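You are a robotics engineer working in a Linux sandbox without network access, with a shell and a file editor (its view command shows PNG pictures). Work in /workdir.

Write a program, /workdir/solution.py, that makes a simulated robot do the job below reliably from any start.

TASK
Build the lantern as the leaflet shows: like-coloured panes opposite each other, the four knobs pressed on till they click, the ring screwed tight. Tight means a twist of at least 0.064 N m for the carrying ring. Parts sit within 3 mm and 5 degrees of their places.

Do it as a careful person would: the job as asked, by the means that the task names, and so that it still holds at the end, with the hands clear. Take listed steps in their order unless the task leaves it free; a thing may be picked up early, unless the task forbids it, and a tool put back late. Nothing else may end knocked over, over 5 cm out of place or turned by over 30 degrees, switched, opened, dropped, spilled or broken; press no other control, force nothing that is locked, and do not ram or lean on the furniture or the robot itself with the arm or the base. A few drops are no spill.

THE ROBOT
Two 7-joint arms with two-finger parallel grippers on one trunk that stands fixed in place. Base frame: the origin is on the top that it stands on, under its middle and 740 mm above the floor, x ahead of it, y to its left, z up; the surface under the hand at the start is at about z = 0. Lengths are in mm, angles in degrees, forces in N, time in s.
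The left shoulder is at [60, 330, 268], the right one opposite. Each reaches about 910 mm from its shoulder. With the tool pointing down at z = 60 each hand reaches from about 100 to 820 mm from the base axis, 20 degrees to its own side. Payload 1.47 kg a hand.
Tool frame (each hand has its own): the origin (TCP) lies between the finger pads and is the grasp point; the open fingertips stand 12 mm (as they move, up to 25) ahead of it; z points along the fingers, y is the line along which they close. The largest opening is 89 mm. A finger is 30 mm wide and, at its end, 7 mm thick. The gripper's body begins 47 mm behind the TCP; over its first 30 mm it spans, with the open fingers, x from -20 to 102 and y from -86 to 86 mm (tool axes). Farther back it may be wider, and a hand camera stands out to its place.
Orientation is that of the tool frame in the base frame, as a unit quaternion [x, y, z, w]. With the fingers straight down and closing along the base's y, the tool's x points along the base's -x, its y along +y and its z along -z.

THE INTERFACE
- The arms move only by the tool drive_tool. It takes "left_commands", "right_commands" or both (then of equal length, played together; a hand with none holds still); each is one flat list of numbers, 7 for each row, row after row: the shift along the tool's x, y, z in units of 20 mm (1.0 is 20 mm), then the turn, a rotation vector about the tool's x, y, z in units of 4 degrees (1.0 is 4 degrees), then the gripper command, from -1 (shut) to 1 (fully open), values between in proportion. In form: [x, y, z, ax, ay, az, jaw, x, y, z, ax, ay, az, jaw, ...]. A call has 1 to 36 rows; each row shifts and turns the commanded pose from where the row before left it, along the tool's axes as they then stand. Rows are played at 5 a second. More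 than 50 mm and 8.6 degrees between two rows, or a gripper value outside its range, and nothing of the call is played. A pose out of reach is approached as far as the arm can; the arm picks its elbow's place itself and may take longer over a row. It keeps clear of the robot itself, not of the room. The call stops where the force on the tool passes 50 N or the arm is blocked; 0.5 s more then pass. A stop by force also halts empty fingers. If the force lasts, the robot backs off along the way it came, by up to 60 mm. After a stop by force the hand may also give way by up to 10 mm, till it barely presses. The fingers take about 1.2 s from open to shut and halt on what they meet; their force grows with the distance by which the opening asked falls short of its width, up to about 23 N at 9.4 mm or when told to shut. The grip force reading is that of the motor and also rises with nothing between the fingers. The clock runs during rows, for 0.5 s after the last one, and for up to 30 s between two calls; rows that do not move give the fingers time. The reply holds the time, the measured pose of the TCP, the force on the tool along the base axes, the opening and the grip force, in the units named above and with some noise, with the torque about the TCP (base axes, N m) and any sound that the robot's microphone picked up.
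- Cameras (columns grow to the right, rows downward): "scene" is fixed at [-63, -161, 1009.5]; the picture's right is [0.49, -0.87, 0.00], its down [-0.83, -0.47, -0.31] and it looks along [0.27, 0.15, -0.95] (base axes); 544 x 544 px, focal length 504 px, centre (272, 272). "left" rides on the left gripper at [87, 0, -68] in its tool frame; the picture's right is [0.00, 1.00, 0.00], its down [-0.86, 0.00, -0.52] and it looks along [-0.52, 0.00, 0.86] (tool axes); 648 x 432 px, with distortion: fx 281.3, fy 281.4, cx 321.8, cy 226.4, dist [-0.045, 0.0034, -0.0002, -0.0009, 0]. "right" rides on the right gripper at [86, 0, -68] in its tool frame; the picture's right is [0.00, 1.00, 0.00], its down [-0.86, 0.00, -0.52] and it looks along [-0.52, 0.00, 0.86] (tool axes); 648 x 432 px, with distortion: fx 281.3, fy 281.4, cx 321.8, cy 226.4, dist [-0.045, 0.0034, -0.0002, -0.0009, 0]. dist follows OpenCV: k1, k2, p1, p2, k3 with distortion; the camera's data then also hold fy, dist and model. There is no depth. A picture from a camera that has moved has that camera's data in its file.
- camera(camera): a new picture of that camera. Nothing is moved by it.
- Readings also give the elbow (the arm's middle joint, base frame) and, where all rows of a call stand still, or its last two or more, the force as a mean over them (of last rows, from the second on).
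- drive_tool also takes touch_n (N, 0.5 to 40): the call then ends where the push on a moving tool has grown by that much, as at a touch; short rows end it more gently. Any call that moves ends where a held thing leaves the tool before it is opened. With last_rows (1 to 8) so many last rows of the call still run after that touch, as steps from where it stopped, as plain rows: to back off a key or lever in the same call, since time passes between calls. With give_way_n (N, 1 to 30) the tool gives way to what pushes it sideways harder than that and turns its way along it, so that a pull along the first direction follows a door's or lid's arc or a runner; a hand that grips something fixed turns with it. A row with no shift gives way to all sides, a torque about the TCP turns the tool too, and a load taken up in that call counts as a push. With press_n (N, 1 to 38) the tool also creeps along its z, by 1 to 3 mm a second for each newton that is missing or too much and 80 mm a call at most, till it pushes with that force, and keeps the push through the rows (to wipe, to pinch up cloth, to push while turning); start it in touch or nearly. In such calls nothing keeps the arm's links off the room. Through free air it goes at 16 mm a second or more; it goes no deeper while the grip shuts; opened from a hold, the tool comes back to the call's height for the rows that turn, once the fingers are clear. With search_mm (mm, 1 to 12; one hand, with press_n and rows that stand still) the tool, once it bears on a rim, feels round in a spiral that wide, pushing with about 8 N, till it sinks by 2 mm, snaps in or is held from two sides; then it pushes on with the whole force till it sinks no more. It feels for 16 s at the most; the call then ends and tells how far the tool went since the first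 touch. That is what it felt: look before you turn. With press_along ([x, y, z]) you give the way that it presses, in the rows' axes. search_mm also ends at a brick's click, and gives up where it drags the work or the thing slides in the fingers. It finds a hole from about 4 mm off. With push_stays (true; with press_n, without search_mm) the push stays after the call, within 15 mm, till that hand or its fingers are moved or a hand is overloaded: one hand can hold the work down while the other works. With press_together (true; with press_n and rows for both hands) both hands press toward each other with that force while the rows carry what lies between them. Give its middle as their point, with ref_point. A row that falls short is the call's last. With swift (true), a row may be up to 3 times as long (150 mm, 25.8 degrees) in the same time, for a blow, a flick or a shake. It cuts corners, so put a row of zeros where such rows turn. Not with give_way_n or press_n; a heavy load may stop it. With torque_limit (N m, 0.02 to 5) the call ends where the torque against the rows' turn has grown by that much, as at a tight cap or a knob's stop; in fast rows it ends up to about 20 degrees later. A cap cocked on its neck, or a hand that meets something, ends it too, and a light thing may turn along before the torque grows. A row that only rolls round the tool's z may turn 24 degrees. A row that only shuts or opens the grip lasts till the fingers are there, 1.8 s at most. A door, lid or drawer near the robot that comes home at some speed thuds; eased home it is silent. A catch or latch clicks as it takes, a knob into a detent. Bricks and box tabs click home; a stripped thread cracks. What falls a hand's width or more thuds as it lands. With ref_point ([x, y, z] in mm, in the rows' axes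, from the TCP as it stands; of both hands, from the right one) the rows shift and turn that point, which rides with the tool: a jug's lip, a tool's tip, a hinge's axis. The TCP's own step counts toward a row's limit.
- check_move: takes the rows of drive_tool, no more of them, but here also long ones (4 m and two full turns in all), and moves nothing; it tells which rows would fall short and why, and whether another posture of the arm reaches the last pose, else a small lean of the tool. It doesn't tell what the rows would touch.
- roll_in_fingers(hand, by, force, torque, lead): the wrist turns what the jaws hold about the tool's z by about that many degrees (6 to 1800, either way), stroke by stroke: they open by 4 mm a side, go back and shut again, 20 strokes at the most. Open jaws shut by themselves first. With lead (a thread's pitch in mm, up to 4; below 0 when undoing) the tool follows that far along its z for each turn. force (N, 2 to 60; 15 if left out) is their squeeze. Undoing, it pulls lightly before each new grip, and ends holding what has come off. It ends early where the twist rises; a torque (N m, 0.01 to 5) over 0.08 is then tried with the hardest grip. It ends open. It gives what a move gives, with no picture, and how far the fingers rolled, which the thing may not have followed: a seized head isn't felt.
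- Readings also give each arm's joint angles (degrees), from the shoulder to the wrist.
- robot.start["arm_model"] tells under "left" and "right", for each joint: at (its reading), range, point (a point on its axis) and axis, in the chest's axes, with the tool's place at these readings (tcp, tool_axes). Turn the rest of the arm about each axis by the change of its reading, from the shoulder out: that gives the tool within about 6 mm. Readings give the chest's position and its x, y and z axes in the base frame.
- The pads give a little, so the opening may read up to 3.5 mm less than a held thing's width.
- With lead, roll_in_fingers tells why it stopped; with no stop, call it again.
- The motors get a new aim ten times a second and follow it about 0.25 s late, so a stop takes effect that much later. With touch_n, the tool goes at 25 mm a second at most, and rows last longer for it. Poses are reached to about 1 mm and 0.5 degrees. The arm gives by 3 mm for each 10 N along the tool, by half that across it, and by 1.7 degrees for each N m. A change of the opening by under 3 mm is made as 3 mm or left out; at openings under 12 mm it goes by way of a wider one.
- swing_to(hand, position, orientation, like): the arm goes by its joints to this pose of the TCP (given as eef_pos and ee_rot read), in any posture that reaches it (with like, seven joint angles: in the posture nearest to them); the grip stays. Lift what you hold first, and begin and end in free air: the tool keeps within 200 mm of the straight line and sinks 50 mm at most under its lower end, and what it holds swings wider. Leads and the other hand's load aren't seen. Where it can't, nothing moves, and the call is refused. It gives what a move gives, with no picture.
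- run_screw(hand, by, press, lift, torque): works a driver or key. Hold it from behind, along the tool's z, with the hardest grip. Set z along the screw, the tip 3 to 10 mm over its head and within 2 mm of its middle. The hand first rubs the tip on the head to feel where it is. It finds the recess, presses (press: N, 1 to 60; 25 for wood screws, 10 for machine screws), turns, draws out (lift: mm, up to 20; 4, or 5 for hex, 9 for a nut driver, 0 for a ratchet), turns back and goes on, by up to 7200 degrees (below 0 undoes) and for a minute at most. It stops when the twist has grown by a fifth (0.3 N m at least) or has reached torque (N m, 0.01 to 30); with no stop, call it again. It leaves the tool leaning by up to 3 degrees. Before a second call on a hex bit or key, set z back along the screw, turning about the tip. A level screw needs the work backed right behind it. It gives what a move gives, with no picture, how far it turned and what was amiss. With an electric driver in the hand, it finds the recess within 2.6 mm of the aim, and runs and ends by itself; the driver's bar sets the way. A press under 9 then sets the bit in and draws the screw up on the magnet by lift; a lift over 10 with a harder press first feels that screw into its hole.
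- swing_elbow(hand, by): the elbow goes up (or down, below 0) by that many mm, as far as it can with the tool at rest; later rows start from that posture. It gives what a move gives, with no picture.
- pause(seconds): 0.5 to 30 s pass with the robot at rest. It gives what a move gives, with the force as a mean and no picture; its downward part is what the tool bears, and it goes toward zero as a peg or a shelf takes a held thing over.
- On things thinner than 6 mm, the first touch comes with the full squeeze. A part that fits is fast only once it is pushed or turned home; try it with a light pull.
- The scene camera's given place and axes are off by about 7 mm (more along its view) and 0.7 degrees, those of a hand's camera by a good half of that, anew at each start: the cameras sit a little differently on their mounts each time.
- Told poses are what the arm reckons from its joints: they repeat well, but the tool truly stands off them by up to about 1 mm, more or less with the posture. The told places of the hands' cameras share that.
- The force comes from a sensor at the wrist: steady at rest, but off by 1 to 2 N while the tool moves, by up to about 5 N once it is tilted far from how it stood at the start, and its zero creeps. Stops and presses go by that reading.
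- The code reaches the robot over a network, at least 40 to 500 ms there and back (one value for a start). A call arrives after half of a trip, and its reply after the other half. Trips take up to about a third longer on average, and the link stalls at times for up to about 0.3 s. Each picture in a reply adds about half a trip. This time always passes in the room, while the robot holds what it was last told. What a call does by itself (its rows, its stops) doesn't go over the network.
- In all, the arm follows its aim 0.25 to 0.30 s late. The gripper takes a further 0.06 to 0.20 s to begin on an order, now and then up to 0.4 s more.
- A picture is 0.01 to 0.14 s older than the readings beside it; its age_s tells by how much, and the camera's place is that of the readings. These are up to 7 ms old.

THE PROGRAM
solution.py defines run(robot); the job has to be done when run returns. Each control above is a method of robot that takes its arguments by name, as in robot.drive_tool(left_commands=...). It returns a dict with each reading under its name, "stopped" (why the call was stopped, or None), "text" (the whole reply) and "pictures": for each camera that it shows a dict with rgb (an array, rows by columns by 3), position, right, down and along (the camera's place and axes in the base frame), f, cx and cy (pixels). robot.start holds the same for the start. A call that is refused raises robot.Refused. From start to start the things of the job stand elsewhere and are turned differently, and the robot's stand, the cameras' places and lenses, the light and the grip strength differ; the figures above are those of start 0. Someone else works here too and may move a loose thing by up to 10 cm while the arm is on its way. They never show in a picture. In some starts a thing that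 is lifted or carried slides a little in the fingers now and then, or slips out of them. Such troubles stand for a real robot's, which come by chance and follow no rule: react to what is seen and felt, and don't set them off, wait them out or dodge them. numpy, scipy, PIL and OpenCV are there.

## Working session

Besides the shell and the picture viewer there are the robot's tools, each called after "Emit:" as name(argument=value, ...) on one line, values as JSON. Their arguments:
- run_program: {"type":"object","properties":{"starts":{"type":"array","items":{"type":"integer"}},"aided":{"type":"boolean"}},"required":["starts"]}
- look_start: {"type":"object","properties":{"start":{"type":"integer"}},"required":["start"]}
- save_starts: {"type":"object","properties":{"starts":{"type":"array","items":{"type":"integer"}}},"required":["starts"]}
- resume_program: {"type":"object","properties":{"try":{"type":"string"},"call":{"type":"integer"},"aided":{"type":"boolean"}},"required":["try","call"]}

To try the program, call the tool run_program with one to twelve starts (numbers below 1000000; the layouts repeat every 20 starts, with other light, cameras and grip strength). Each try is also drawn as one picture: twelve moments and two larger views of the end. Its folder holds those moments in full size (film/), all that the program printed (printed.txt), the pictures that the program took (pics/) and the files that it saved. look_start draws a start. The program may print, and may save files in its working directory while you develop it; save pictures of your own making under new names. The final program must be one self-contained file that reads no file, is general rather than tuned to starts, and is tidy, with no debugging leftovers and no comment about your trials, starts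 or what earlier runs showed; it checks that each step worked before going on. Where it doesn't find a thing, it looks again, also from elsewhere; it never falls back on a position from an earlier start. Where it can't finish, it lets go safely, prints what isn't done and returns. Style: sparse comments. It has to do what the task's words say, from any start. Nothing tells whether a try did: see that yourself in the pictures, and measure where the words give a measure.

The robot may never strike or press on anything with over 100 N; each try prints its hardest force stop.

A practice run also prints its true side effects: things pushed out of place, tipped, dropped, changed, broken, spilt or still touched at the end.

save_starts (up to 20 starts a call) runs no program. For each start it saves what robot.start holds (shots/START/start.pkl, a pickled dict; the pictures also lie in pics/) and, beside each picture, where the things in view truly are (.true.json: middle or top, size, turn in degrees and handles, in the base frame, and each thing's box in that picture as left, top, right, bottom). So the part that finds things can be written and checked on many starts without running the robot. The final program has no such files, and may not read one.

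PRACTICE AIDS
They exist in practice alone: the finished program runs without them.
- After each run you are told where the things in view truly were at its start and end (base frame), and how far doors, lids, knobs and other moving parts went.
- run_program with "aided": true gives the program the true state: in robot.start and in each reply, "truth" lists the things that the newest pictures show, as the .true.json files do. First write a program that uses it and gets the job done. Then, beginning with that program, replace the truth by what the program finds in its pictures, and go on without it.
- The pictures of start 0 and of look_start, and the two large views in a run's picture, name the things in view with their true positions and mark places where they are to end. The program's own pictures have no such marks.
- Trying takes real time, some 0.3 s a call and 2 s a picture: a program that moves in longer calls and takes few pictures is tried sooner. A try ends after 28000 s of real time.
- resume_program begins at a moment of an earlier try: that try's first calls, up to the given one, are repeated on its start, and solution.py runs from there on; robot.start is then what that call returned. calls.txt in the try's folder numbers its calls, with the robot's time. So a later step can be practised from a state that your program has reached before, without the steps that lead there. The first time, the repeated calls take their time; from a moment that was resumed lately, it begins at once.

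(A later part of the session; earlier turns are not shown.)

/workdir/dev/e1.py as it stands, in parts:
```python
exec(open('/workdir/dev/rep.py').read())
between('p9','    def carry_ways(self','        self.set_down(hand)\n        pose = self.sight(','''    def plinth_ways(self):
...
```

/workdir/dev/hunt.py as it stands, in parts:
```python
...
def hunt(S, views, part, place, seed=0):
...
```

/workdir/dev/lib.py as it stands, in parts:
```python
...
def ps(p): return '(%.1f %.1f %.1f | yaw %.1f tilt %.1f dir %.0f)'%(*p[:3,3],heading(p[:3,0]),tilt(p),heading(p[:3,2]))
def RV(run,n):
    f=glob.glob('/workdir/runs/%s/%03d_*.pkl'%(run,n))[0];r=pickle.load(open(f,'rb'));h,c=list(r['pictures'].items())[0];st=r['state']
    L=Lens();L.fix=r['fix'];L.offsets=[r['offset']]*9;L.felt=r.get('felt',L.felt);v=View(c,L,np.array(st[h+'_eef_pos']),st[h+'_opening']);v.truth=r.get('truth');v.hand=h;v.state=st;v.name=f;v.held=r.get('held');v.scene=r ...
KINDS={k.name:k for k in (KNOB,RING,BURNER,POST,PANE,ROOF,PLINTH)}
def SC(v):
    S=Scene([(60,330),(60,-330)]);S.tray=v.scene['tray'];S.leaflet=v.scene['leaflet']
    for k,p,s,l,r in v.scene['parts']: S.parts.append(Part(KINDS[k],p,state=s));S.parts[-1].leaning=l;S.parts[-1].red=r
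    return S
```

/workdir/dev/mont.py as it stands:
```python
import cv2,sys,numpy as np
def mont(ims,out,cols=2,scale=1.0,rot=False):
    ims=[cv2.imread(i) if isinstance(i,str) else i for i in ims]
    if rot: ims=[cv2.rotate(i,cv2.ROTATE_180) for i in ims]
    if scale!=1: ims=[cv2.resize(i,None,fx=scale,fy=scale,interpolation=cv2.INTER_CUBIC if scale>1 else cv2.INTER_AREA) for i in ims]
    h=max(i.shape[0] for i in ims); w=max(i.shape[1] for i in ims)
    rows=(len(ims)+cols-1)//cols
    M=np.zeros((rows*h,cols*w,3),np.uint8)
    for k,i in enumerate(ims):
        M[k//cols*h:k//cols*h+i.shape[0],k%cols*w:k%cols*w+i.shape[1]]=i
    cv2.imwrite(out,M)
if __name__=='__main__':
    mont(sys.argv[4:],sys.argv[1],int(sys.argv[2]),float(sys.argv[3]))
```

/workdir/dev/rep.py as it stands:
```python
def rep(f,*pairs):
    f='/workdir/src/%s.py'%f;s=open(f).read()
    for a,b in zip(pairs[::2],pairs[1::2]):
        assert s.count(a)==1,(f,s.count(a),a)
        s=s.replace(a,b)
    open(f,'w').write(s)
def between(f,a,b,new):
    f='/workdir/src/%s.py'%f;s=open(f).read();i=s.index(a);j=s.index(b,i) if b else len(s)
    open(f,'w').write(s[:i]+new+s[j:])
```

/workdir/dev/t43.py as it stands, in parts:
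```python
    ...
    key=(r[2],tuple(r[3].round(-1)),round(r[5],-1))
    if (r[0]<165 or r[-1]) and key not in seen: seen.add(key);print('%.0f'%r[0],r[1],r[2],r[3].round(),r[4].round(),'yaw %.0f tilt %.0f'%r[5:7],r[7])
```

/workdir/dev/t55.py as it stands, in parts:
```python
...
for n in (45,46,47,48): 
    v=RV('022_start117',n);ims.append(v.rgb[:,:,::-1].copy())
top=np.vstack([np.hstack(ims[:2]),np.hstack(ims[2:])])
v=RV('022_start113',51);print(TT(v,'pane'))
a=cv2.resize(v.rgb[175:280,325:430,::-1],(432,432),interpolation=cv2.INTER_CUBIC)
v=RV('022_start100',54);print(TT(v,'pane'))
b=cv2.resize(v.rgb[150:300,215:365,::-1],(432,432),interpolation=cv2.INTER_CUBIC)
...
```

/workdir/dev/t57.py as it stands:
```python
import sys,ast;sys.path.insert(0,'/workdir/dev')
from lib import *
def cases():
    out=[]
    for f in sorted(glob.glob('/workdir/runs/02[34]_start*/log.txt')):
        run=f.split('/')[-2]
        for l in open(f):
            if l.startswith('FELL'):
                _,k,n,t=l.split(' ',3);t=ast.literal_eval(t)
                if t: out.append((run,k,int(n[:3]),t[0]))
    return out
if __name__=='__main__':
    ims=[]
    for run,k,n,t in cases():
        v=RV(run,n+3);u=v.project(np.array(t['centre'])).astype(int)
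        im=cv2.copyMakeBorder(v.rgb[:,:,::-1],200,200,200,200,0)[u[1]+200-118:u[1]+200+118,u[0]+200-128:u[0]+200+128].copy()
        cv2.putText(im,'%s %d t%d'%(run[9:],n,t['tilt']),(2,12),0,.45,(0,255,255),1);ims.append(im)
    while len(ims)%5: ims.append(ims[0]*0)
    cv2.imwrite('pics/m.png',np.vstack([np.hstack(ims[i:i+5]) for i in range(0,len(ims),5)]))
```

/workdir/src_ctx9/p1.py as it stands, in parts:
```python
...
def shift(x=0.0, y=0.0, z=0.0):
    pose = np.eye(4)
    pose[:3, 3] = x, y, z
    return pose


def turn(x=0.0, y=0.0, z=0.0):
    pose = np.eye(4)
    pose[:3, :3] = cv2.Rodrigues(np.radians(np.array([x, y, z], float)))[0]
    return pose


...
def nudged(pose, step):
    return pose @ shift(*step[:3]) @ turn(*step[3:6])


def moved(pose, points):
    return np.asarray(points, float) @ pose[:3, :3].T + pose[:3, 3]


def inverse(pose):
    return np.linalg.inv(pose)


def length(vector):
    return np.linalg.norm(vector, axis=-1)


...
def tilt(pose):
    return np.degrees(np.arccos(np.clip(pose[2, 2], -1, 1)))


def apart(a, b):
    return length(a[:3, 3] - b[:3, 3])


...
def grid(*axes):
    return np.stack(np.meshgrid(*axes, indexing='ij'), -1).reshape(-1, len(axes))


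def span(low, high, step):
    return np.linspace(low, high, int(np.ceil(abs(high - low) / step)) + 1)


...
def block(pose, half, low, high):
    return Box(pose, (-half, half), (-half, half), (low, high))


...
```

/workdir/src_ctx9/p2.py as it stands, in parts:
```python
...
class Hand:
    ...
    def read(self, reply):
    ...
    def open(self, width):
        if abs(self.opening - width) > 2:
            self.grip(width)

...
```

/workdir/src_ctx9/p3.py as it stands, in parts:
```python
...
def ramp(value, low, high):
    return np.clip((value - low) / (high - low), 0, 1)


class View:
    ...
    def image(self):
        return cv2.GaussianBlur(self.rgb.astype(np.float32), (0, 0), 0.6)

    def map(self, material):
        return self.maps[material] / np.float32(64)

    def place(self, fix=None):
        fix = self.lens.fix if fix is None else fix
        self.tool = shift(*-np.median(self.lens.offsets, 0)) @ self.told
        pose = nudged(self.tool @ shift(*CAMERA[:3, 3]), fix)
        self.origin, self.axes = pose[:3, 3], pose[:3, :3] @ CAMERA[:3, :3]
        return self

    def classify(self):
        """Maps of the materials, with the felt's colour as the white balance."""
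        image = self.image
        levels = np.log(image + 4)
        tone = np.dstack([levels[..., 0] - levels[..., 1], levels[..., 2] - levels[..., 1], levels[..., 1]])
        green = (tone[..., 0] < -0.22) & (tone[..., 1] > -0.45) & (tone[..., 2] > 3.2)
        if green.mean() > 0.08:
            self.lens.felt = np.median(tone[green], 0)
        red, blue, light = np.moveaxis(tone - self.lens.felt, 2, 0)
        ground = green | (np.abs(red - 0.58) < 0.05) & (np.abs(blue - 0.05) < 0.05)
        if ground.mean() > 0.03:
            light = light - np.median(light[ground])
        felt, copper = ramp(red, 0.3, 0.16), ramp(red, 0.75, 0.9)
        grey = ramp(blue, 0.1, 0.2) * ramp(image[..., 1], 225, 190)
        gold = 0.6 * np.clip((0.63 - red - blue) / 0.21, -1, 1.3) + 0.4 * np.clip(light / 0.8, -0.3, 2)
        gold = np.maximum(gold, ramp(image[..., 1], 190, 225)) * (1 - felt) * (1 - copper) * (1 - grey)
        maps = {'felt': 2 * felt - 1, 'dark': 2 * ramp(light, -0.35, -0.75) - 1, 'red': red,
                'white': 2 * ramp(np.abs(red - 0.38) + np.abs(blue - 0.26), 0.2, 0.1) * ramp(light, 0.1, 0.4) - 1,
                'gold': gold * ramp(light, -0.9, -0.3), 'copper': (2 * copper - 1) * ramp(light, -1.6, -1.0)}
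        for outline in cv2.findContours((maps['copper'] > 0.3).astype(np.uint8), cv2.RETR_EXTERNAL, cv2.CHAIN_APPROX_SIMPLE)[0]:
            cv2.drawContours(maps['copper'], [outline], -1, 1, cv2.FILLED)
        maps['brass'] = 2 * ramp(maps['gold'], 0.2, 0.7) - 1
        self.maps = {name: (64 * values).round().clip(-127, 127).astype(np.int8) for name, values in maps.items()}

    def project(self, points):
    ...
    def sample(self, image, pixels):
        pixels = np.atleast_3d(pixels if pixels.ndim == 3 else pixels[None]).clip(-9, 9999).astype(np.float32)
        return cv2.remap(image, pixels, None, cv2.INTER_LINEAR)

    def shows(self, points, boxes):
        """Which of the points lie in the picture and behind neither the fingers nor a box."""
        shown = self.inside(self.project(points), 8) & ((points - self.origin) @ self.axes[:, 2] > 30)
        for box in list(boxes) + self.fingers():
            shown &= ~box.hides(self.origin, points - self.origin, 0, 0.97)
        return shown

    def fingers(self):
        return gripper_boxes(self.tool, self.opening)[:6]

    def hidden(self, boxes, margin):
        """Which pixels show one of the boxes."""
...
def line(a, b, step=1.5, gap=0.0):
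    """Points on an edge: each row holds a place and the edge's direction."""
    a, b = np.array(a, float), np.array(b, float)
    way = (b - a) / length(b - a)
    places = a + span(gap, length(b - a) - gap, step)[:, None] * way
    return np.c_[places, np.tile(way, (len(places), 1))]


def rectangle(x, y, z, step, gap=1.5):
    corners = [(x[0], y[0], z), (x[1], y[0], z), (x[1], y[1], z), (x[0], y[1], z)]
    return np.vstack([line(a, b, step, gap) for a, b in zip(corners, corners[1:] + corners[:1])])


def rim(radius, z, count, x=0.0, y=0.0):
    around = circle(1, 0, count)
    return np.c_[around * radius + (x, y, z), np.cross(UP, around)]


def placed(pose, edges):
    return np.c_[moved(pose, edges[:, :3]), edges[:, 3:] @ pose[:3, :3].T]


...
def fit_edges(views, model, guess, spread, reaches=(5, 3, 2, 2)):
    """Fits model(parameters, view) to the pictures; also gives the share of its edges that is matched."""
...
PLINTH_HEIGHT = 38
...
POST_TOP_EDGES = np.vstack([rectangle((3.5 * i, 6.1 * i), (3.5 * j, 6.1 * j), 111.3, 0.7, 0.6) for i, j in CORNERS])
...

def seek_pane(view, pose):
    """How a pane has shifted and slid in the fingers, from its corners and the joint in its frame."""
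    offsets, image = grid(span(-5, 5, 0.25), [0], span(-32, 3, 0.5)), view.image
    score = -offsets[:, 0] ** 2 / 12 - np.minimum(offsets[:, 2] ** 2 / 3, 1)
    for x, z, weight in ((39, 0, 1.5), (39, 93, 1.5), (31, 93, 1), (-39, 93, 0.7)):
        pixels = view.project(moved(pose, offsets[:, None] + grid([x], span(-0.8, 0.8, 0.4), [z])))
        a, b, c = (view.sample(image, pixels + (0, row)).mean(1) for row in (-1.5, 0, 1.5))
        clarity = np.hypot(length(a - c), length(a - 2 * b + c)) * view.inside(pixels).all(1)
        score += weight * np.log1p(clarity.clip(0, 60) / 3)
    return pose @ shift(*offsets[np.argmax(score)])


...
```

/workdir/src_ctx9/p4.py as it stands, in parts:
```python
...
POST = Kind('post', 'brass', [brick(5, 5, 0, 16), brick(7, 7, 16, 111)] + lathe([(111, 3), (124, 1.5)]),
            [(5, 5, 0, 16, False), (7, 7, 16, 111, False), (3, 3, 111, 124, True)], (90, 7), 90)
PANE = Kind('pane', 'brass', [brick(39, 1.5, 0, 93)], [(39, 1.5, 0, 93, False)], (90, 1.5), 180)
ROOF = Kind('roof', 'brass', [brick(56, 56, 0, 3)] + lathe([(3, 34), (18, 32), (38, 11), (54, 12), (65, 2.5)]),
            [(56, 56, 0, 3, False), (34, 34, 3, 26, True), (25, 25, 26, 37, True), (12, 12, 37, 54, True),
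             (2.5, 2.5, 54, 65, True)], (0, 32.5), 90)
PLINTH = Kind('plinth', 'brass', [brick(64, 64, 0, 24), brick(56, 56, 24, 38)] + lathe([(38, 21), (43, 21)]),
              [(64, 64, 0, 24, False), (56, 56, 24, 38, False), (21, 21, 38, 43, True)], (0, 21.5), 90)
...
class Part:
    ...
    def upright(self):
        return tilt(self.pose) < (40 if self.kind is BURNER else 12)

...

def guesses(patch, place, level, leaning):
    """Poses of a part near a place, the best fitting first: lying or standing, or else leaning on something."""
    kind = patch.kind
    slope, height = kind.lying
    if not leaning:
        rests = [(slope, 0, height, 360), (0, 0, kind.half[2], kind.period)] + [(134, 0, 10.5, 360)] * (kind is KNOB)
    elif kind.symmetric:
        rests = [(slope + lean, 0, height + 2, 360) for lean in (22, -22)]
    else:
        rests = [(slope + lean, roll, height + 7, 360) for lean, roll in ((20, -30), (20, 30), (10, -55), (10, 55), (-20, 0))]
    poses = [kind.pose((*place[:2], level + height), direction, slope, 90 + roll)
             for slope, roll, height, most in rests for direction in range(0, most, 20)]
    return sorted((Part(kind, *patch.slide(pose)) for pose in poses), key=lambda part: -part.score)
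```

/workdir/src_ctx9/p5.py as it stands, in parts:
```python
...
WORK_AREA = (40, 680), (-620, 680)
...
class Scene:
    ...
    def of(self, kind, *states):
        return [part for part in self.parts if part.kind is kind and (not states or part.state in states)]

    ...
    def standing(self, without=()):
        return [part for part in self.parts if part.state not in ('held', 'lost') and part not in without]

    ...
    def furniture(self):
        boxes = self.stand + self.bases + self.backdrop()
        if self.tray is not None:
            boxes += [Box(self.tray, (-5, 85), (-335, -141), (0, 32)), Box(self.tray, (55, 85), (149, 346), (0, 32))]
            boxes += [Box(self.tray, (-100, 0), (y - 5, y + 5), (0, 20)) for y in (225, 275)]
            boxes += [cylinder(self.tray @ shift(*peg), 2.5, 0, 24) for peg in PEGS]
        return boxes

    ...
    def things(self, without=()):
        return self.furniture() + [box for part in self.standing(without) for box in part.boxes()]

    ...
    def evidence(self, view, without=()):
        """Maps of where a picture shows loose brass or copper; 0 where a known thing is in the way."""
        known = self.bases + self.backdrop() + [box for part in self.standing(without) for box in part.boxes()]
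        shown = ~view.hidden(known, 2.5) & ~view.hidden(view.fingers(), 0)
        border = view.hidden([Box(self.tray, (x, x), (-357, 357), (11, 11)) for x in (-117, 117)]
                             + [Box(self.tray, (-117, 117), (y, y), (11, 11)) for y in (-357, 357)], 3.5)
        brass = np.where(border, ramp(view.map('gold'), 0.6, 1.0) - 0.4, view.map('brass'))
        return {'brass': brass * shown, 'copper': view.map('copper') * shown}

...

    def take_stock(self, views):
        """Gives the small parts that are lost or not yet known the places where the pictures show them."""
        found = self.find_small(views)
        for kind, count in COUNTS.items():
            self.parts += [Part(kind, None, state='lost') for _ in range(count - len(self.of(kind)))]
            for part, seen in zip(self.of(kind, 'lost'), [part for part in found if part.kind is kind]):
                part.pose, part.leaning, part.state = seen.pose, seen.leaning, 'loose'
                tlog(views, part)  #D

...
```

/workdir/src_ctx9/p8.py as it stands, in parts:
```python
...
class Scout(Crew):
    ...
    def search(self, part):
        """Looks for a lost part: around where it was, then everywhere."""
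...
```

```bash
cd /workdir; cat > /tmp/ed.py <<'E'
exec(open('/workdir/dev/rep.py').read())
rep('p3', """                'gold': gold * ramp(light, -0.9, -0.3), 'copper'""", """                'green': 2 * ramp(blue + 0.3 * red, -0.06, -0.2) * ramp(red, 0.45, 0.3) - 1,
                'gold': gold * ramp(light, -0.9, -0.3), 'copper'""")
rep('p3', """def rim(radius""", """def upright(edges, y):
    \"\"\"Level edges stood up in the plane at y.\"\"\"
    return placed(shift(y=y) @ turn(x=90), edges)


def rim(radius""")
rep('p3', """

def seek_pane(view, pose):""", """
OVALS = np.vstack([rim(1, 0, 16)[np.arange(16) % 4 > 0] * np.tile((8.5, 11.3, 1), 2) + (20.67 * i, 46.5 + 27 * j, 0, 0, 0, 0)
                   for i, j in product((-1, 0, 1), repeat=2)])
PANE_FACE = upright(np.vstack([rectangle((-39, 39), (0, 93), 0, 4), rectangle((-31, 31), (6, 87), 0, 4), OVALS]), 1.4)
POST_FACE = np.vstack([line((-3.5, 4.6, 0.4), (3.5, 4.6, 0.4), 0.7)] + [edge for x in (1, -1) for edge in (
    line((7 * x, 7, 19), (7 * x, 7, 105), 5), line((2 * x, 7, 19), (2 * x, 7, 105), 7), line((0, 7, 16), (6.4 * x, 7, 16), 1),
    line((5 * x, 5, 3), (5 * x, 5, 13), 1), line((2.6 * x, 7, 108), (6.4 * x, 7, 108), 1), line((2.7 * x, 0, 114), (2.7 * x, 0, 119), 1))])


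def seek_pane(view, pose):""")
rep('p4', """def guesses(patch""", """def hunt(fields, kind, places):
    \"\"\"The pose at which a post or a pane best explains each picture's maps of brass and glass, by a random search.\"\"\"
    rng = np.random.default_rng(len(places))
    if kind is POST:
        sketch = grid([0], [0], span(-58, 58, 5))
    else:
        sketch = np.vstack([upright(rectangle((-35, 35), (-43.5, 43.5), 0, 12), 0)[:, :3], grid(span(-26, 26, 13), [0], span(-35, 35, 12))])
    layers = ((kind is PANE) & (np.abs(sketch) < (30, 1, 40)).all(1)).astype(int)

    def values(points, blur):
        return [view.sample(cv2.GaussianBlur(field, (0, 0), blur), view.project(points)) for view, field in fields.items()]

    def scores(middles, turns, blur):
        points, total = sketch @ turns.transpose(0, 2, 1) + middles[:, None], 0
        for view, seen in zip(fields, values(points, blur)):
            rays = np.einsum('ni,nij->nj', middles - view.origin, turns)
            area = (length(rays[:, :2]) if kind is POST else np.abs(rays[:, 1])) / length(rays)
            total = total + (0.3 + 0.7 * area) * seen[:, np.arange(len(layers)), layers].mean(1)
        return total - 0.1 * (kind.half[1] - 2 - points[..., 2].min(1)).clip(0)

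    density = np.sum(values(places[:len(places) // 100 * 100].reshape(-1, 100, 3), 3), 0)[..., layers[-1]].ravel() ** 6.0 + 1e-9
    middles = places[rng.choice(len(density), 20000, p=density.astype(float) / density.sum(dtype=float))]
    turns = Rotation.random(len(middles), rng).as_matrix()
    best = np.argsort(-scores(middles, turns, 4))
    for size, count in zip(np.geomspace(9, 1.2, 18), np.geomspace(200, 12, 18).astype(int)):
        tries = 3000 // count
        parents, sizes = np.repeat(best[:count], tries), np.tile(np.linspace(0, 1.3 * size, tries), count)
        steps = rng.normal(size=(len(parents), 6)) * sizes[:, None] * ((0.6, 0.6, 2, 1, 1, 0) if kind is POST else 1)
        middles = middles[parents] + np.einsum('nij,nj->ni', turns[parents], steps[:, :3])
        turns = turns[parents] @ Rotation.from_rotvec(steps[:, 3:], degrees=True).as_matrix()
        score = scores(middles, turns, max(3 if kind is POST else 1.5, 0.45 * size)).reshape(count, tries)
        best = (np.arange(count) * tries + score.argmax(1))[np.argsort(-score.max(1))]
    pose = shift(*middles[best[0]])
    pose[:3, :3] = turns[best[0]]
    return pose @ shift(*-kind.middle)


def facing_edges(view, kind, pose, boxes):
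    \"\"\"The edges of a post or a pane that a picture shows.\"\"\"
    eye = moved(inverse(pose), view.origin) - kind.middle
    edges = [placed(turn(z=yaw), POST_FACE if kind is POST else PANE_FACE) for yaw in range(0, 360, kind.period)
             if eye @ turn(z=yaw)[:3, 1] > 0.25 * length(eye)]
    edges = np.vstack([np.zeros((0, 6))] + edges + [POST_TOP_EDGES] * int(kind is POST and eye[2] > 0.7 * length(eye)))
    return edges[view.shows(moved(pose, edges[:, :3]), boxes)]


def fit_faces(views, kind, pose, boxes, spread):
    \"\"\"Fits a post or a pane to the pictures, turning it about its middle; also gives the share of edges matched.\"\"\"
    edges = {view: facing_edges(view, kind, pose, boxes) for view in views}
    views = [view for view in views if len(edges[view]) > 30]
    if not views:
        return pose, 0.0

    def posed(step):
        return nudged(pose @ shift(*kind.middle), step) @ shift(*-kind.middle)

    step, matched = fit_edges(views, lambda step, view: placed(posed(step), edges[view]), np.zeros(6), spread, (4, 3, 2, 2))
    return posed(step), matched


def fit_long(views, kind, pose, boxes):
    \"\"\"As fit_faces, from a rough pose in which a post may be rolled or the wrong way round.\"\"\"
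    starts = [pose]
    if kind is POST:
        ends = [pose @ shift(z=62 + slide) @ turn(x=flip) @ shift(z=-62) for flip in (0, 180) for slide in (-3, 3)]
        starts = [end @ turn(z=roll) for end in ends for roll in range(0, 90, 18)]
    return max((fit_faces(views, kind, start, boxes, [3, 3, 4, 3, 3, 8]) for start in starts), key=lambda fit: fit[1])


def guesses(patch""")
rep('p5', """    def take_stock(self, views):""", """    def traces(self, view, part):
        \"\"\"Maps of the brass and the glass that a picture may show of a post or a pane, from 0 to 1.\"\"\"
        maps = self.evidence(view, [part])
        plates = [plate for plate in self.standing() if plate.kind in (PLINTH, ROOF)]
        tops = [block(plate.pose, 53, *[3 if plate.kind is ROOF else PLINTH_HEIGHT] * 2) for plate in plates]
        on_top = view.hidden(tops, 0) & ~view.hidden(self.things(plates + [part])[len(self.furniture()):] + view.fingers(), 2)
        ridges = ramp(np.abs(cv2.Laplacian(np.log(view.image[..., 1] + 4), -1, ksize=3)), 0.05, 0.3)
        brass = np.where(on_top, 2 * ramp(cv2.GaussianBlur(ridges, (0, 0), 2), 0.2, 0.6) - 1, maps['brass'])
        glass = cv2.morphologyEx(maps['copper' if part.red else 'green'], cv2.MORPH_CLOSE, np.ones((5, 5), np.uint8))
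        return np.interp(np.dstack([brass, glass]), (-1, 0, 1), (0, 0.15, 1)).astype(np.float32)

    def find_long(self, views, part, place):
        \"\"\"The pose of a fallen post or pane, or None; it is sought around a place, if one is given.\"\"\"
        limits = WORK_AREA if place is None else [(at - 200, at + 200) for at in place[:2]]
        places = grid(*[span(*limit, 5) for limit in limits], span(4, 104, 10))
        pose = hunt({view: self.traces(view, part) for view in views}, part.kind, places)
        views = sorted(views, key=lambda view: length(view.origin - moved(pose, part.kind.middle)))[:3]
        pose, matched = fit_long(views, part.kind, pose, self.things([part]))
        log('  found', part.kind.name, ps(pose), 'matched %.2f' % matched)  #D
        # A pane looks the same either way up; its foot is taken to be the end that is nearer to where it fell.
        other = pose @ shift(z=93) @ turn(x=180)
        if part.kind is PANE and (tilt(other) < 45 or tilt(pose) > 45 and length((other - part.pose)[:2, 3]) < length((pose - part.pose)[:2, 3])):
            pose = other
        return pose if matched > 0.3 else None

    def take_stock(self, views):""")
rep('p5', "'copper': view.map('copper') * shown}", "'copper': view.map('copper') * shown, 'green': view.map('green') * shown}")
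E
python3 /tmp/ed.py; cat > dev/t59.py <<'E'
import sys;sys.path.insert(0,'/workdir/dev')
from lib import *
from t57 import cases
prev={};OUT={}
def log(*a): 
    if 'found' in a[0]: print('   ',a[-1],end=' ')
C=cases()+[('022_start117','post',49,dict(centre=[304,-72,57],tilt=90)),('022_start113','pane',51,dict(centre=[372,-380,18],tilt=111)),('022_start100','pane',53,dict(centre=[290,134,53],tilt=55))]
for i,(run,k,n,t) in enumerate(C):
    if k!=sys.argv[1]: continue
    vs=[RV(run,n+j) for j in range(3)];S=SC(vs[0]);S.parts=[p for p in S.parts if p.state!='held']
    lost=S.of(KINDS[k],'lost')
    if (run,k) in prev and len(lost)>1:
        p=min(lost,key=lambda p:apart(p.pose,prev[run,k][0]));p.pose,p.state=prev[run,k][1],'loose';lost.remove(p)
    part=lost[0]
    t0=time.time();P=S.find_long(vs,part,part.middle)
    if P is None: print(run,n,'NONE',t);continue
    prev[run,k]=part.pose,P
    m=moved(P,part.kind.middle)
    print(run,n,'%.1fs'%(time.time()-t0),'d',m-t['centre'],'tilt %.0f/%d'%(tilt(P),t['tilt']),end=' ')
    if run[:3]=='023':
        P2,q=fit_long([RV(run,n+j) for j in (3,4)],part.kind,P,S.things([part]));print('| close',moved(P2,part.kind.middle)-t['centre'],'tilt %.0f'%tilt(P2),'%.2f'%q,end='');P=P2
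    print(flush=True);part.pose,part.state=P,'loose';OUT[run,n]=(S.tray,S.leaflet,[(p.kind.name,p.pose,p.state,p.leaning,p.red) for p in S.parts],S.parts.index(part))
pickle.dump(OUT,open('dev/fallen_%s.pkl'%sys.argv[1],'wb'))
E
export OMP_NUM_THREADS=1; python3 dev/t59.py post > /tmp/a.txt 2>&1 & python3 dev/t59.py pane > /tmp/b.txt 2>&1; wait; cat /tmp/a.txt /tmp/b.txt
```

```text
023_start117 33 4.3s d [ 0.19 -0.29 -2.05] tilt 90/90 | close [-1.24  2.51  4.12] tilt 92 0.85
023_start117 43 3.7s d [-0.38  0.37 -1.85] tilt 108/108 | close [-0.43 -0.37 -0.89] tilt 108 0.75
023_start14 29 3.3s d [0.22 0.33 0.79] tilt 90/90 | close [0.56 0.61 0.85] tilt 90 0.71
023_start14 40 3.6s d [-5.58  3.06 -2.33] tilt 178/0 | close [-3.38  3.02 -0.99] tilt 4 0.41
023_start15 36 3.4s d [-0.21  4.47 -8.33] tilt 19/26 | close [  2.12   6.62 -12.12] tilt 158 0.34
023_start15 47 2.9s d [ 0.26  0.67 -0.06] tilt 180/0 | close [-0.08  0.29  0.09] tilt 0 0.57
023_start18 39 3.1s d [-106.26   44.71  -28.8 ] tilt 97/131 | close [-104.27   45.44  -28.95] tilt 85 0.22
023_start19 40 4.7s d [ 1.06 -0.16  0.14] tilt 102/103 | close [ 1.33 -0.76 -0.16] tilt 102 0.74
023_start19 51 3.7s d [-0.2   0.39  0.22] tilt 99/99 | close [-0.69 -0.2   0.07] tilt 99 0.71
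023_start20 31 3.5s d [ 0.29 -0.17  1.16] tilt 96/98 | close [-0.61 -0.94  0.64] tilt 97 0.73
023_start20 42 4.0s d [-1.81  0.47  0.37] tilt 108/108 | close [-1.12  0.6   0.29] tilt 108 0.84
023_start21 40 3.4s d [-1.23 -0.11  0.73] tilt 108/108 | close [-1.18  0.13 -0.07] tilt 108 0.67
023_start21 51 4.3s d [ 0.2  -0.51  0.58] tilt 107/107 | close [-0.59 -0.49  0.94] tilt 106 0.77
023_start25 45 4.8s d [-3.63  0.01 -6.95] tilt 1/0 | close [-3.37  0.3  -9.39] tilt 1 0.35
023_start25 56 NONE {'name': 'grooved post', 'centre': [349.0, 209.0, 94.0], 'size': [14.0, 14.0, 124.0], 'yaw': -88.0, 'tilt': 0, 'foot_top_z': [32.0, 156.0]}
022_start117 49 NONE {'centre': [304, -72, 57], 'tilt': 90}
023_start117 37 3.2s d [-0.49  2.48 -3.19] tilt 38/34 | close [-0.36  1.57 -0.69] tilt 37 0.55
023_start14 34 3.1s d [ 0.4  -0.16  0.43] tilt 90/90 | close [ 0.42 -0.44  0.56] tilt 90 0.86
023_start14 45 2.9s d [0.58 0.12 1.16] tilt 114/114 | close [0.51 0.33 1.16] tilt 114 0.77
023_start15 41 4.0s d [ 0.19 -0.72  0.55] tilt 102/102 | close [ 0.   -0.73  0.6 ] tilt 102 0.84
023_start15 52 3.1s d [ 0.82 -0.24  0.58] tilt 115/115 | close [ 0.5  -0.28  0.48] tilt 115 0.70
023_start18 33 3.0s d [-0.6  -1.76 -0.64] tilt 40/37 | close [-0.57 -1.64  1.05] tilt 39 0.44
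023_start18 44 3.6s d [-0.34 -0.13 -0.01] tilt 90/90 | close [-0.37 -0.02 -0.09] tilt 90 0.85
023_start19 45 3.4s d [ 0.15 -0.08  0.24] tilt 90/90 | close [-0.03 -0.21 -0.38] tilt 90 0.85
023_start19 56 2.8s d [0.05 0.46 0.38] tilt 90/90 | close [0.26 0.23 0.22] tilt 90 0.78
023_start20 36 3.1s d [-1.02  0.3  -0.32] tilt 74/74 | close [-0.75  0.36 -0.3 ] tilt 75 0.82
023_start20 47 2.8s d [ -0.53  53.   -28.11] tilt 90/5 | close [ -0.35  52.77 -28.27] tilt 91 0.84
023_start21 45 4.1s d [-0.57 -0.56 -0.04] tilt 32/33 | close [-0.61 -0.4  -0.98] tilt 32 0.58
023_start21 56 3.4s d [-0.59  0.66  0.25] tilt 106/107 | close [-0.71  0.85 -0.35] tilt 106 0.73
023_start25 50 4.5s d [ 0.11 -0.84  1.49] tilt 2/0 | close [ 0.51 -1.5   3.91] tilt 1 0.51
023_start25 61 3.3s d [ 0.31  1.7  -0.6 ] tilt 37/33 | close [ 0.18  1.54 -0.23] tilt 37 0.42
022_start113 51 3.2s d [-0.55  0.5  -0.49] tilt 111/111 
022_start100 53 NONE {'centre': [290, 134, 53], 'tilt': 55}
```

```bash
cd /workdir && wc -l src/*.py && cat dev/mk.sh && cat src/p1*.py src/p2*.py
```

```text
   185 src/p1.py
   190 src/p2.py
   304 src/p3.py
   249 src/p4.py
   326 src/p5.py
   219 src/p6.py
   172 src/p7.py
   266 src/p8.py
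   367 src/p9.py
  2278 total
#!/bin/bash
# dev/mk.sh [experiment]  -> solution.py with the dev lines
cd /workdir; cat src/p1.py dev/dbg.py $(ls src/p[2-9].py) $1 > solution.py; python3 -m py_compile solution.py
"""Builds the jali lantern: plinth, burner, posts, panes, roof, knobs and carrying ring.

Lengths are in mm and angles in degrees. A pose is a 4 x 4 matrix; a part's own frame has its
origin in the middle of its underside and z along its axis.
"""
from collections import namedtuple
from contextlib import suppress
from copy import copy
from functools import lru_cache
from itertools import chain, islice, product

import cv2
import numpy as np
from scipy.optimize import minimize
from scipy.spatial.transform import Rotation

UP = np.array([0.0, 0.0, 1.0])
CORNERS = list(product((1, -1), (-1, 1)))


class Failed(Exception):
    """A step did not work."""


# ---------------------------------------------------------------- geometry

def shift(x=0.0, y=0.0, z=0.0):
    pose = np.eye(4)
    pose[:3, 3] = x, y, z
    return pose


def turn(x=0.0, y=0.0, z=0.0):
    pose = np.eye(4)
    pose[:3, :3] = cv2.Rodrigues(np.radians(np.array([x, y, z], float)))[0]
    return pose


def flat(x, y, z, yaw):
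    return shift(x, y, z) @ turn(z=yaw)


def nudged(pose, step):
    return pose @ shift(*step[:3]) @ turn(*step[3:6])


def moved(pose, points):
    return np.asarray(points, float) @ pose[:3, :3].T + pose[:3, 3]


def inverse(pose):
    return np.linalg.inv(pose)


def length(vector):
    return np.linalg.norm(vector, axis=-1)


def heading(vector):
    return np.degrees(np.arctan2(vector[1], vector[0]))


def tilt(pose):
    return np.degrees(np.arccos(np.clip(pose[2, 2], -1, 1)))


def apart(a, b):
    return length(a[:3, 3] - b[:3, 3])


def rotation_between(a, b):
    return np.degrees(Rotation.from_matrix(a[:3, :3].T @ b[:3, :3]).as_rotvec())


def between(a, b, share):
    pose = a @ turn(*(rotation_between(a, b) * share))
    pose[:3, 3] += (b[:3, 3] - a[:3, 3]) * share
    return pose


def raised(pose, height):
    return shift(z=height) @ pose


def along(a, b, step):
    count = max(apart(a, b), 2.5 * length(rotation_between(a, b))) // step
    return [between(a, b, share) for share in np.linspace(0, 1, int(count) + 2)]


def through(poses, step):
    return [pose for a, b in zip(poses, poses[1:]) for pose in along(a, b, step)]


def alike(a, b):
    return apart(a, b) < 12 and length(rotation_between(a, b)) < 18


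def grid(*axes):
    return np.stack(np.meshgrid(*axes, indexing='ij'), -1).reshape(-1, len(axes))


def span(low, high, step):
    return np.linspace(low, high, int(np.ceil(abs(high - low) / step)) + 1)


def circle(radius, z, count=16):
    angle = np.arange(count) * 2 * np.pi / count
    return np.c_[radius * np.cos(angle), radius * np.sin(angle), np.full(count, z)]


class Box:
    """A box in a frame, its upright edges rounded; a cylinder when fully rounded."""

    def __init__(self, pose, x, y, z, rounding=0.0):
        limits = np.array([x, y, z], float)
        self.pose = pose @ shift(*limits.mean(1))
        self.half = np.abs(limits[:, 1] - limits[:, 0]) / 2
        self.rounding = rounding

    def distance(self, points):
        out = np.abs((points - self.pose[:3, 3]) @ self.pose[:3, :3]) - self.half
        x, y, z = out[..., 0] + self.rounding, out[..., 1] + self.rounding, out[..., 2]
        side = np.hypot(x.clip(0), y.clip(0)) + np.maximum(x, y).clip(None, 0) - self.rounding
        return np.hypot(side.clip(0), z.clip(0)) + np.maximum(side, z).clip(None, 0)

    def hides(self, origin, rays, margin, reach=np.inf):
        start = (origin - self.pose[:3, 3]) @ self.pose[:3, :3]
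        rate = 1 / (rays @ self.pose[:3, :3] + 1e-9)
        middle, half = -start * rate, (self.half + margin) * np.abs(rate)
        return (middle + half).min(-1).clip(None, reach) > (middle - half).max(-1).clip(0)


def block(pose, half, low, high):
    return Box(pose, (-half, half), (-half, half), (low, high))


def cylinder(pose, radius, low, high):
    return Box(pose, (-radius, radius), (-radius, radius), (low, high), radius)


# ---------------------------------------------------------------- the gripper

DOWN = turn(y=180)
CAMERA = shift(86.5, 0, -68) @ turn(y=-31.18) @ turn(z=90)


def fingertip(opening):
    """How far the fingertips stand ahead of the TCP."""
    return np.sqrt(55 ** 2 - (opening / 2 - 8.93) ** 2) - 30


def gripper_boxes(tool, opening):
    """The fingertips and fingers first, then the linkage, body, camera and wrist."""
    end, half, boxes = fingertip(opening), opening / 2, []
    for x, width, z in ((15.5, 7, (end - 10, end)), (16, 14, (end - 40, end - 10)), (12, 30, (end - 62, end - 34))):
        boxes += [Box(tool, (-x, x), (side * half, side * (half + width)), z) for side in (1, -1)]
    reach = 54 + 0.36 * opening
    return boxes + [Box(tool, (-9, 9), (-reach, reach), (-72, -38)), Box(tool, (-24, 32), (-53, 53), (-160, -47)),
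                    Box(tool, (-57, -24), (-30, 30), (-120, -83)), Box(tool, (32, 105), (-20, 20), (-100, -53)),
                    cylinder(tool, 40, -215, -110)]


@lru_cache(None)
def gripper_cloud(opening):
    """Points on the gripper's skin in the tool frame, and the room that each should keep."""
    points, room = [], []
    for index, box in enumerate(gripper_boxes(np.eye(4), opening)):
        step, margin = ((3.5, 0), (6, 1), (10, 3), (14, 7))[min(index // 2, 3)]
        cloud = moved(box.pose, grid(*[span(-half, half, step) for half in box.half]))
        cloud = cloud[np.abs(box.distance(cloud)) < step / 4]
        points.append(cloud)
        room.append(np.full(len(cloud), margin))
    return np.vstack(points), np.concatenate(room)


def clearance(points, room, boxes, most=40.0):
    """By how much the points stay clear of the boxes beyond the room they should keep."""
    low, high = (points - np.c_[room]).min(0), (points + np.c_[room]).max(0)
    for box in boxes:
        extent = np.abs(box.pose[:3, :3]) @ box.half + most
        if (box.pose[:3, 3] + extent > low).all() and (box.pose[:3, 3] - extent < high).all():
            most = min(most, (box.distance(points) - room).min())
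    return most


# ---------------------------------------------------------------- the arms

def flipped(joints):
    return abs(joints[4]) > 100 and joints[5] < 10


class Arm:
    """The kinematics of one arm, for many postures at once."""

    def __init__(self, model, chest):
        self.home, self.limits = np.array(model['at']), np.array(model['range'])
        self.points = np.array(model['point']) + chest
        self.axes = np.array(model['axis']) / length(model['axis'])[:, None]
        self.tool = shift(*(model['tcp'] + chest))
        self.tool[:3, :3] = Rotation.from_matrix(np.array(model['tool_axes']).T).as_matrix()

    def forward(self, joints):
        """The tool's poses, and a point on each joint's axis with that axis."""
        joints = np.atleast_2d(joints)
        poses, points, axes = np.tile(np.eye(4), (len(joints), 1, 1)), [], []
        for point, axis, angles in zip(self.points, self.axes, np.radians(joints - self.home).T):
            points.append(poses[:, :3, :3] @ point + poses[:, :3, 3])
            axes.append(poses[:, :3, :3] @ axis)
            cross, angles = np.cross(np.eye(3), axis), angles[:, None, None]
            poses[:, :3, :3] = poses[:, :3, :3] @ (np.eye(3) + np.sin(angles) * cross + (1 - np.cos(angles)) * cross @ cross)
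            poses[:, :3, 3] = points[-1] - poses[:, :3, :3] @ point
        return poses @ self.tool, np.stack(points, 1), np.stack(axes, 1)

    def strain(self, joints):
        """How awkward a posture is, and the slope of that."""
        low = np.maximum(0, self.limits[:, 0] + 25 - joints)
        high = np.maximum(0, joints - self.limits[:, 1] + 25)
        weights = np.array([0, 0.3, 1, 0, 0.1, 0, 0])
        return (weights * joints ** 2 + 8 * low ** 2 + 8 * high ** 2).sum(-1) / 1e3, weights * joints + 8 * (high - low)

    def solve(self, pose, seeds, rounds=40):
        joints = np.array(np.atleast_2d(seeds), float)
        for left in range(rounds, 0, -1):
            poses, points, axes = self.forward(joints)
            twist = Rotation.from_matrix(pose[:3, :3] @ poses[:, :3, :3].transpose(0, 2, 1)).as_rotvec()
            error = np.c_[pose[:3, 3] - poses[:, :3, 3], 200 * twist]
            slopes = np.concatenate([np.cross(axes, poses[:, None, :3, 3] - points), 200 * axes], 2)
            undo = slopes @ np.linalg.inv(slopes.transpose(0, 2, 1) @ slopes + 50 * np.eye(6))
            change = np.degrees(undo @ error[..., None])
            if left > 6:
                ease = -0.25 * self.strain(joints)[1][..., None]
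                change += np.clip(ease - undo @ slopes.transpose(0, 2, 1) @ ease, -60, 60)
            change = change[..., 0] * np.minimum(1, 20 / np.abs(change).max(1).clip(1e-9))
            joints = np.clip(joints + change, self.limits[:, 0] + 3, self.limits[:, 1] - 3)
        return joints[length(error) < 1]

    def postures(self, pose):
        """The distinct postures that reach a pose, the easiest first."""
        swivel = heading(pose[:3, 3] - 215 * pose[:3, 2] - self.points[0]) * self.axes[0, 2]
        wrists = ((0, 50), (0, -30), (90, 60), (-90, 60), (150, 60), (-150, 60))
        joints = self.solve(pose, [(swivel, 0, 0, 120, *wrist, roll) for wrist in wrists for roll in (-120, 0, 120)])
        found = []
        for posture in joints[np.argsort(self.strain(joints)[0])]:
            if all(np.abs(posture - other).max() > 25 for other in found):
                found.append(posture)
        return found

    def balls(self, joints):
        """Balls that hold the forearm and the wrist in these postures: their middles and radii."""
        tools, points, axes = self.forward(joints)
        elbow, wrist, tail = points[:, 3], points[:, 5], tools[:, :3, 3] - 250 * tools[:, :3, 2]
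        forearm = axes[:, 4] * ((elbow - wrist) * axes[:, 4]).sum(1, keepdims=True)
        middles = [elbow] + [wrist + forearm * share for share in span(1, 0, 0.2)] + [(wrist + tail) / 2, tail, tail + 40 * tools[:, :3, 2]]
        return np.vstack(middles), np.repeat([70, 65, 65, 68, 78, 84, 84, 68, 60, 54], len(tools))


class Hand:
    """One hand: its readings, the pose it was last told and what it holds."""

    def __init__(self, robot, name):
        self.robot, self.name = robot, name
        self.side = 1 if name == 'left' else -1
        self.arm = Arm(robot.start['arm_model'][name], np.array(robot.start['chest position']))
        self.base = self.arm.points[0]
        self.lens = Lens()
        self.part = self.held = self.bound_for = None
        self.way_out, self.barred, self.known_postures, self.heard = [], [], {}, ''
        self.parked = self.may_flip = False
        self.parking = flat(250, 540 * self.side, 400, 60 * self.side) @ DOWN
        self.read(robot.start)
        self.aim = self.pose
        self.jaw = float(np.clip((self.opening - 43.9) / 44.9, -1, 1))

    def read(self, reply):
        self.pose = shift(*reply[self.name + '_eef_pos'])
        self.pose[:3, :3] = Rotation.from_quat(reply[self.name + '_ee_rot']).as_matrix()
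        self.joints = np.array(reply[self.name + '_joint angles'])
        self.opening = reply[self.name + '_opening']
        self.force = np.array(reply[self.name + '_wrist_force'])
        self.torque = np.array(reply[self.name + '_ft_torque'])
        self.stopped = reply.get('stopped')
        self.leaning = 'blocked' in (self.stopped or '') or 'leant on' in reply.get('text', '')
        self.heard += ' '.join(line for line in reply.get('text', '').splitlines() if line.startswith('heard'))
        self.reply = reply  #D

    def postures(self, pose):
        """Postures for this pose or one very like it."""
        key = tuple(np.round(np.r_[pose[:3, 3] / 14, pose[:3, :3].ravel() * 14]))
        if key not in self.known_postures:
            self.known_postures[key] = self.arm.postures(pose)
        return [joints for joints in self.known_postures[key] if self.may_flip or not flipped(joints)]

    def bars(self, goal, joints):
        """Whether a route like this one has proved impossible."""
        return any(np.abs(joints - route.joints).max() < 25 and alike(goal, route.goal) for route in self.barred)

    @property
    def roll(self):
        """The last joint's angle, counted about the tool's z."""
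        return self.joints[6] * np.sign(self.arm.axes[6] @ self.arm.tool[:3, 2])

    def effort(self, joints):
        return np.abs(joints - self.joints).max() / 100 + 1.5 * self.parked

    def rows(self, start, end, step, twist):
        change = rotation_between(start, end)
        count = int(np.ceil(max(1, apart(start, end) / step, length(change) / twist)))
        move = (end[:3, 3] - start[:3, 3]) / count / 20
        return [[*(move @ between(start, end, i / count)[:3, :3]), *(change / count / 4), self.jaw] for i in range(count)]

    def still(self, count):
        return [[0] * 6 + [self.jaw]] * count

    def drive(self, rows, **options):
        for first in range(0, len(rows), 36):
            commands = {self.name + '_commands': [float(value) for row in rows[first:first + 36] for value in row]}
            self.read(self.robot.drive_tool(**commands, **options))
            note(self, options)  #D
            if self.stopped:
                self.aim = self.pose
                break
        self.check_load()
        if options and self.leaning:
            raise Failed(f'the {self.name} arm meets something')

    def check_load(self):
        part = self.part
        if part and (self.opening < 1.2 or 'held thing left' in (self.stopped or '')):
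            self.read(self.robot.pause(seconds=2))
            if self.opening < 1.2:
                part.lose(self.pose @ self.held)
                self.part = None
            raise Failed(f'the {part.kind.name} slipped')

    def go(self, pose, step=30, twist=8, wait=0, **options):
        rows = self.rows(self.aim, pose, step, twist) + self.still(wait)
        self.aim = pose
        self.drive(rows, **options)

    def can_go(self, *poses):
        rows = [row for a, b in zip((self.aim,) + poses, poses) for row in self.rows(a, b, 120, 30)]
        reply = self.robot.check_move(**{self.name + '_commands': [float(value) for row in rows for value in row]})
        log('   check', reply['text']) if 'fall short' in reply['text'] else None  #D
        return self.name + ' hand would fall short' not in reply

    def grip(self, width):
        self.jaw = float(np.clip((width - 43.9) / 44.9, -1, 1)) if width else -1.0
        self.drive(self.still(1))

    def open(self, width):
        if abs(self.opening - width) > 2:
            self.grip(width)

    def swing(self, joints, pose=None):
        pose, self.stopped = self.arm.forward(joints)[0][0] if pose is None else pose, None
        try:
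            self.read(self.robot.swing_to(hand=self.name, position=pose[:3, 3].tolist(), like=joints.tolist(),
                                          orientation=Rotation.from_matrix(pose[:3, :3]).as_quat().tolist()))
        except self.robot.Refused as error:
            log('   refused', joints.round(), error)  #D
            return False
        self.aim = self.pose if self.stopped else pose
        note(self, {'swing': joints.round().tolist()})  #D
        self.check_load()
        return not self.stopped

    def look(self, tag=''):
        """A picture; the hand must be at rest and touch nothing."""
        reply = self.robot.camera(camera=self.name)
        view = View(reply['pictures'][self.name], self.lens, self.pose[:3, 3], self.opening)
        self.aim = view.tool
        keep(self, reply, view, tag)  #D
        return view
```

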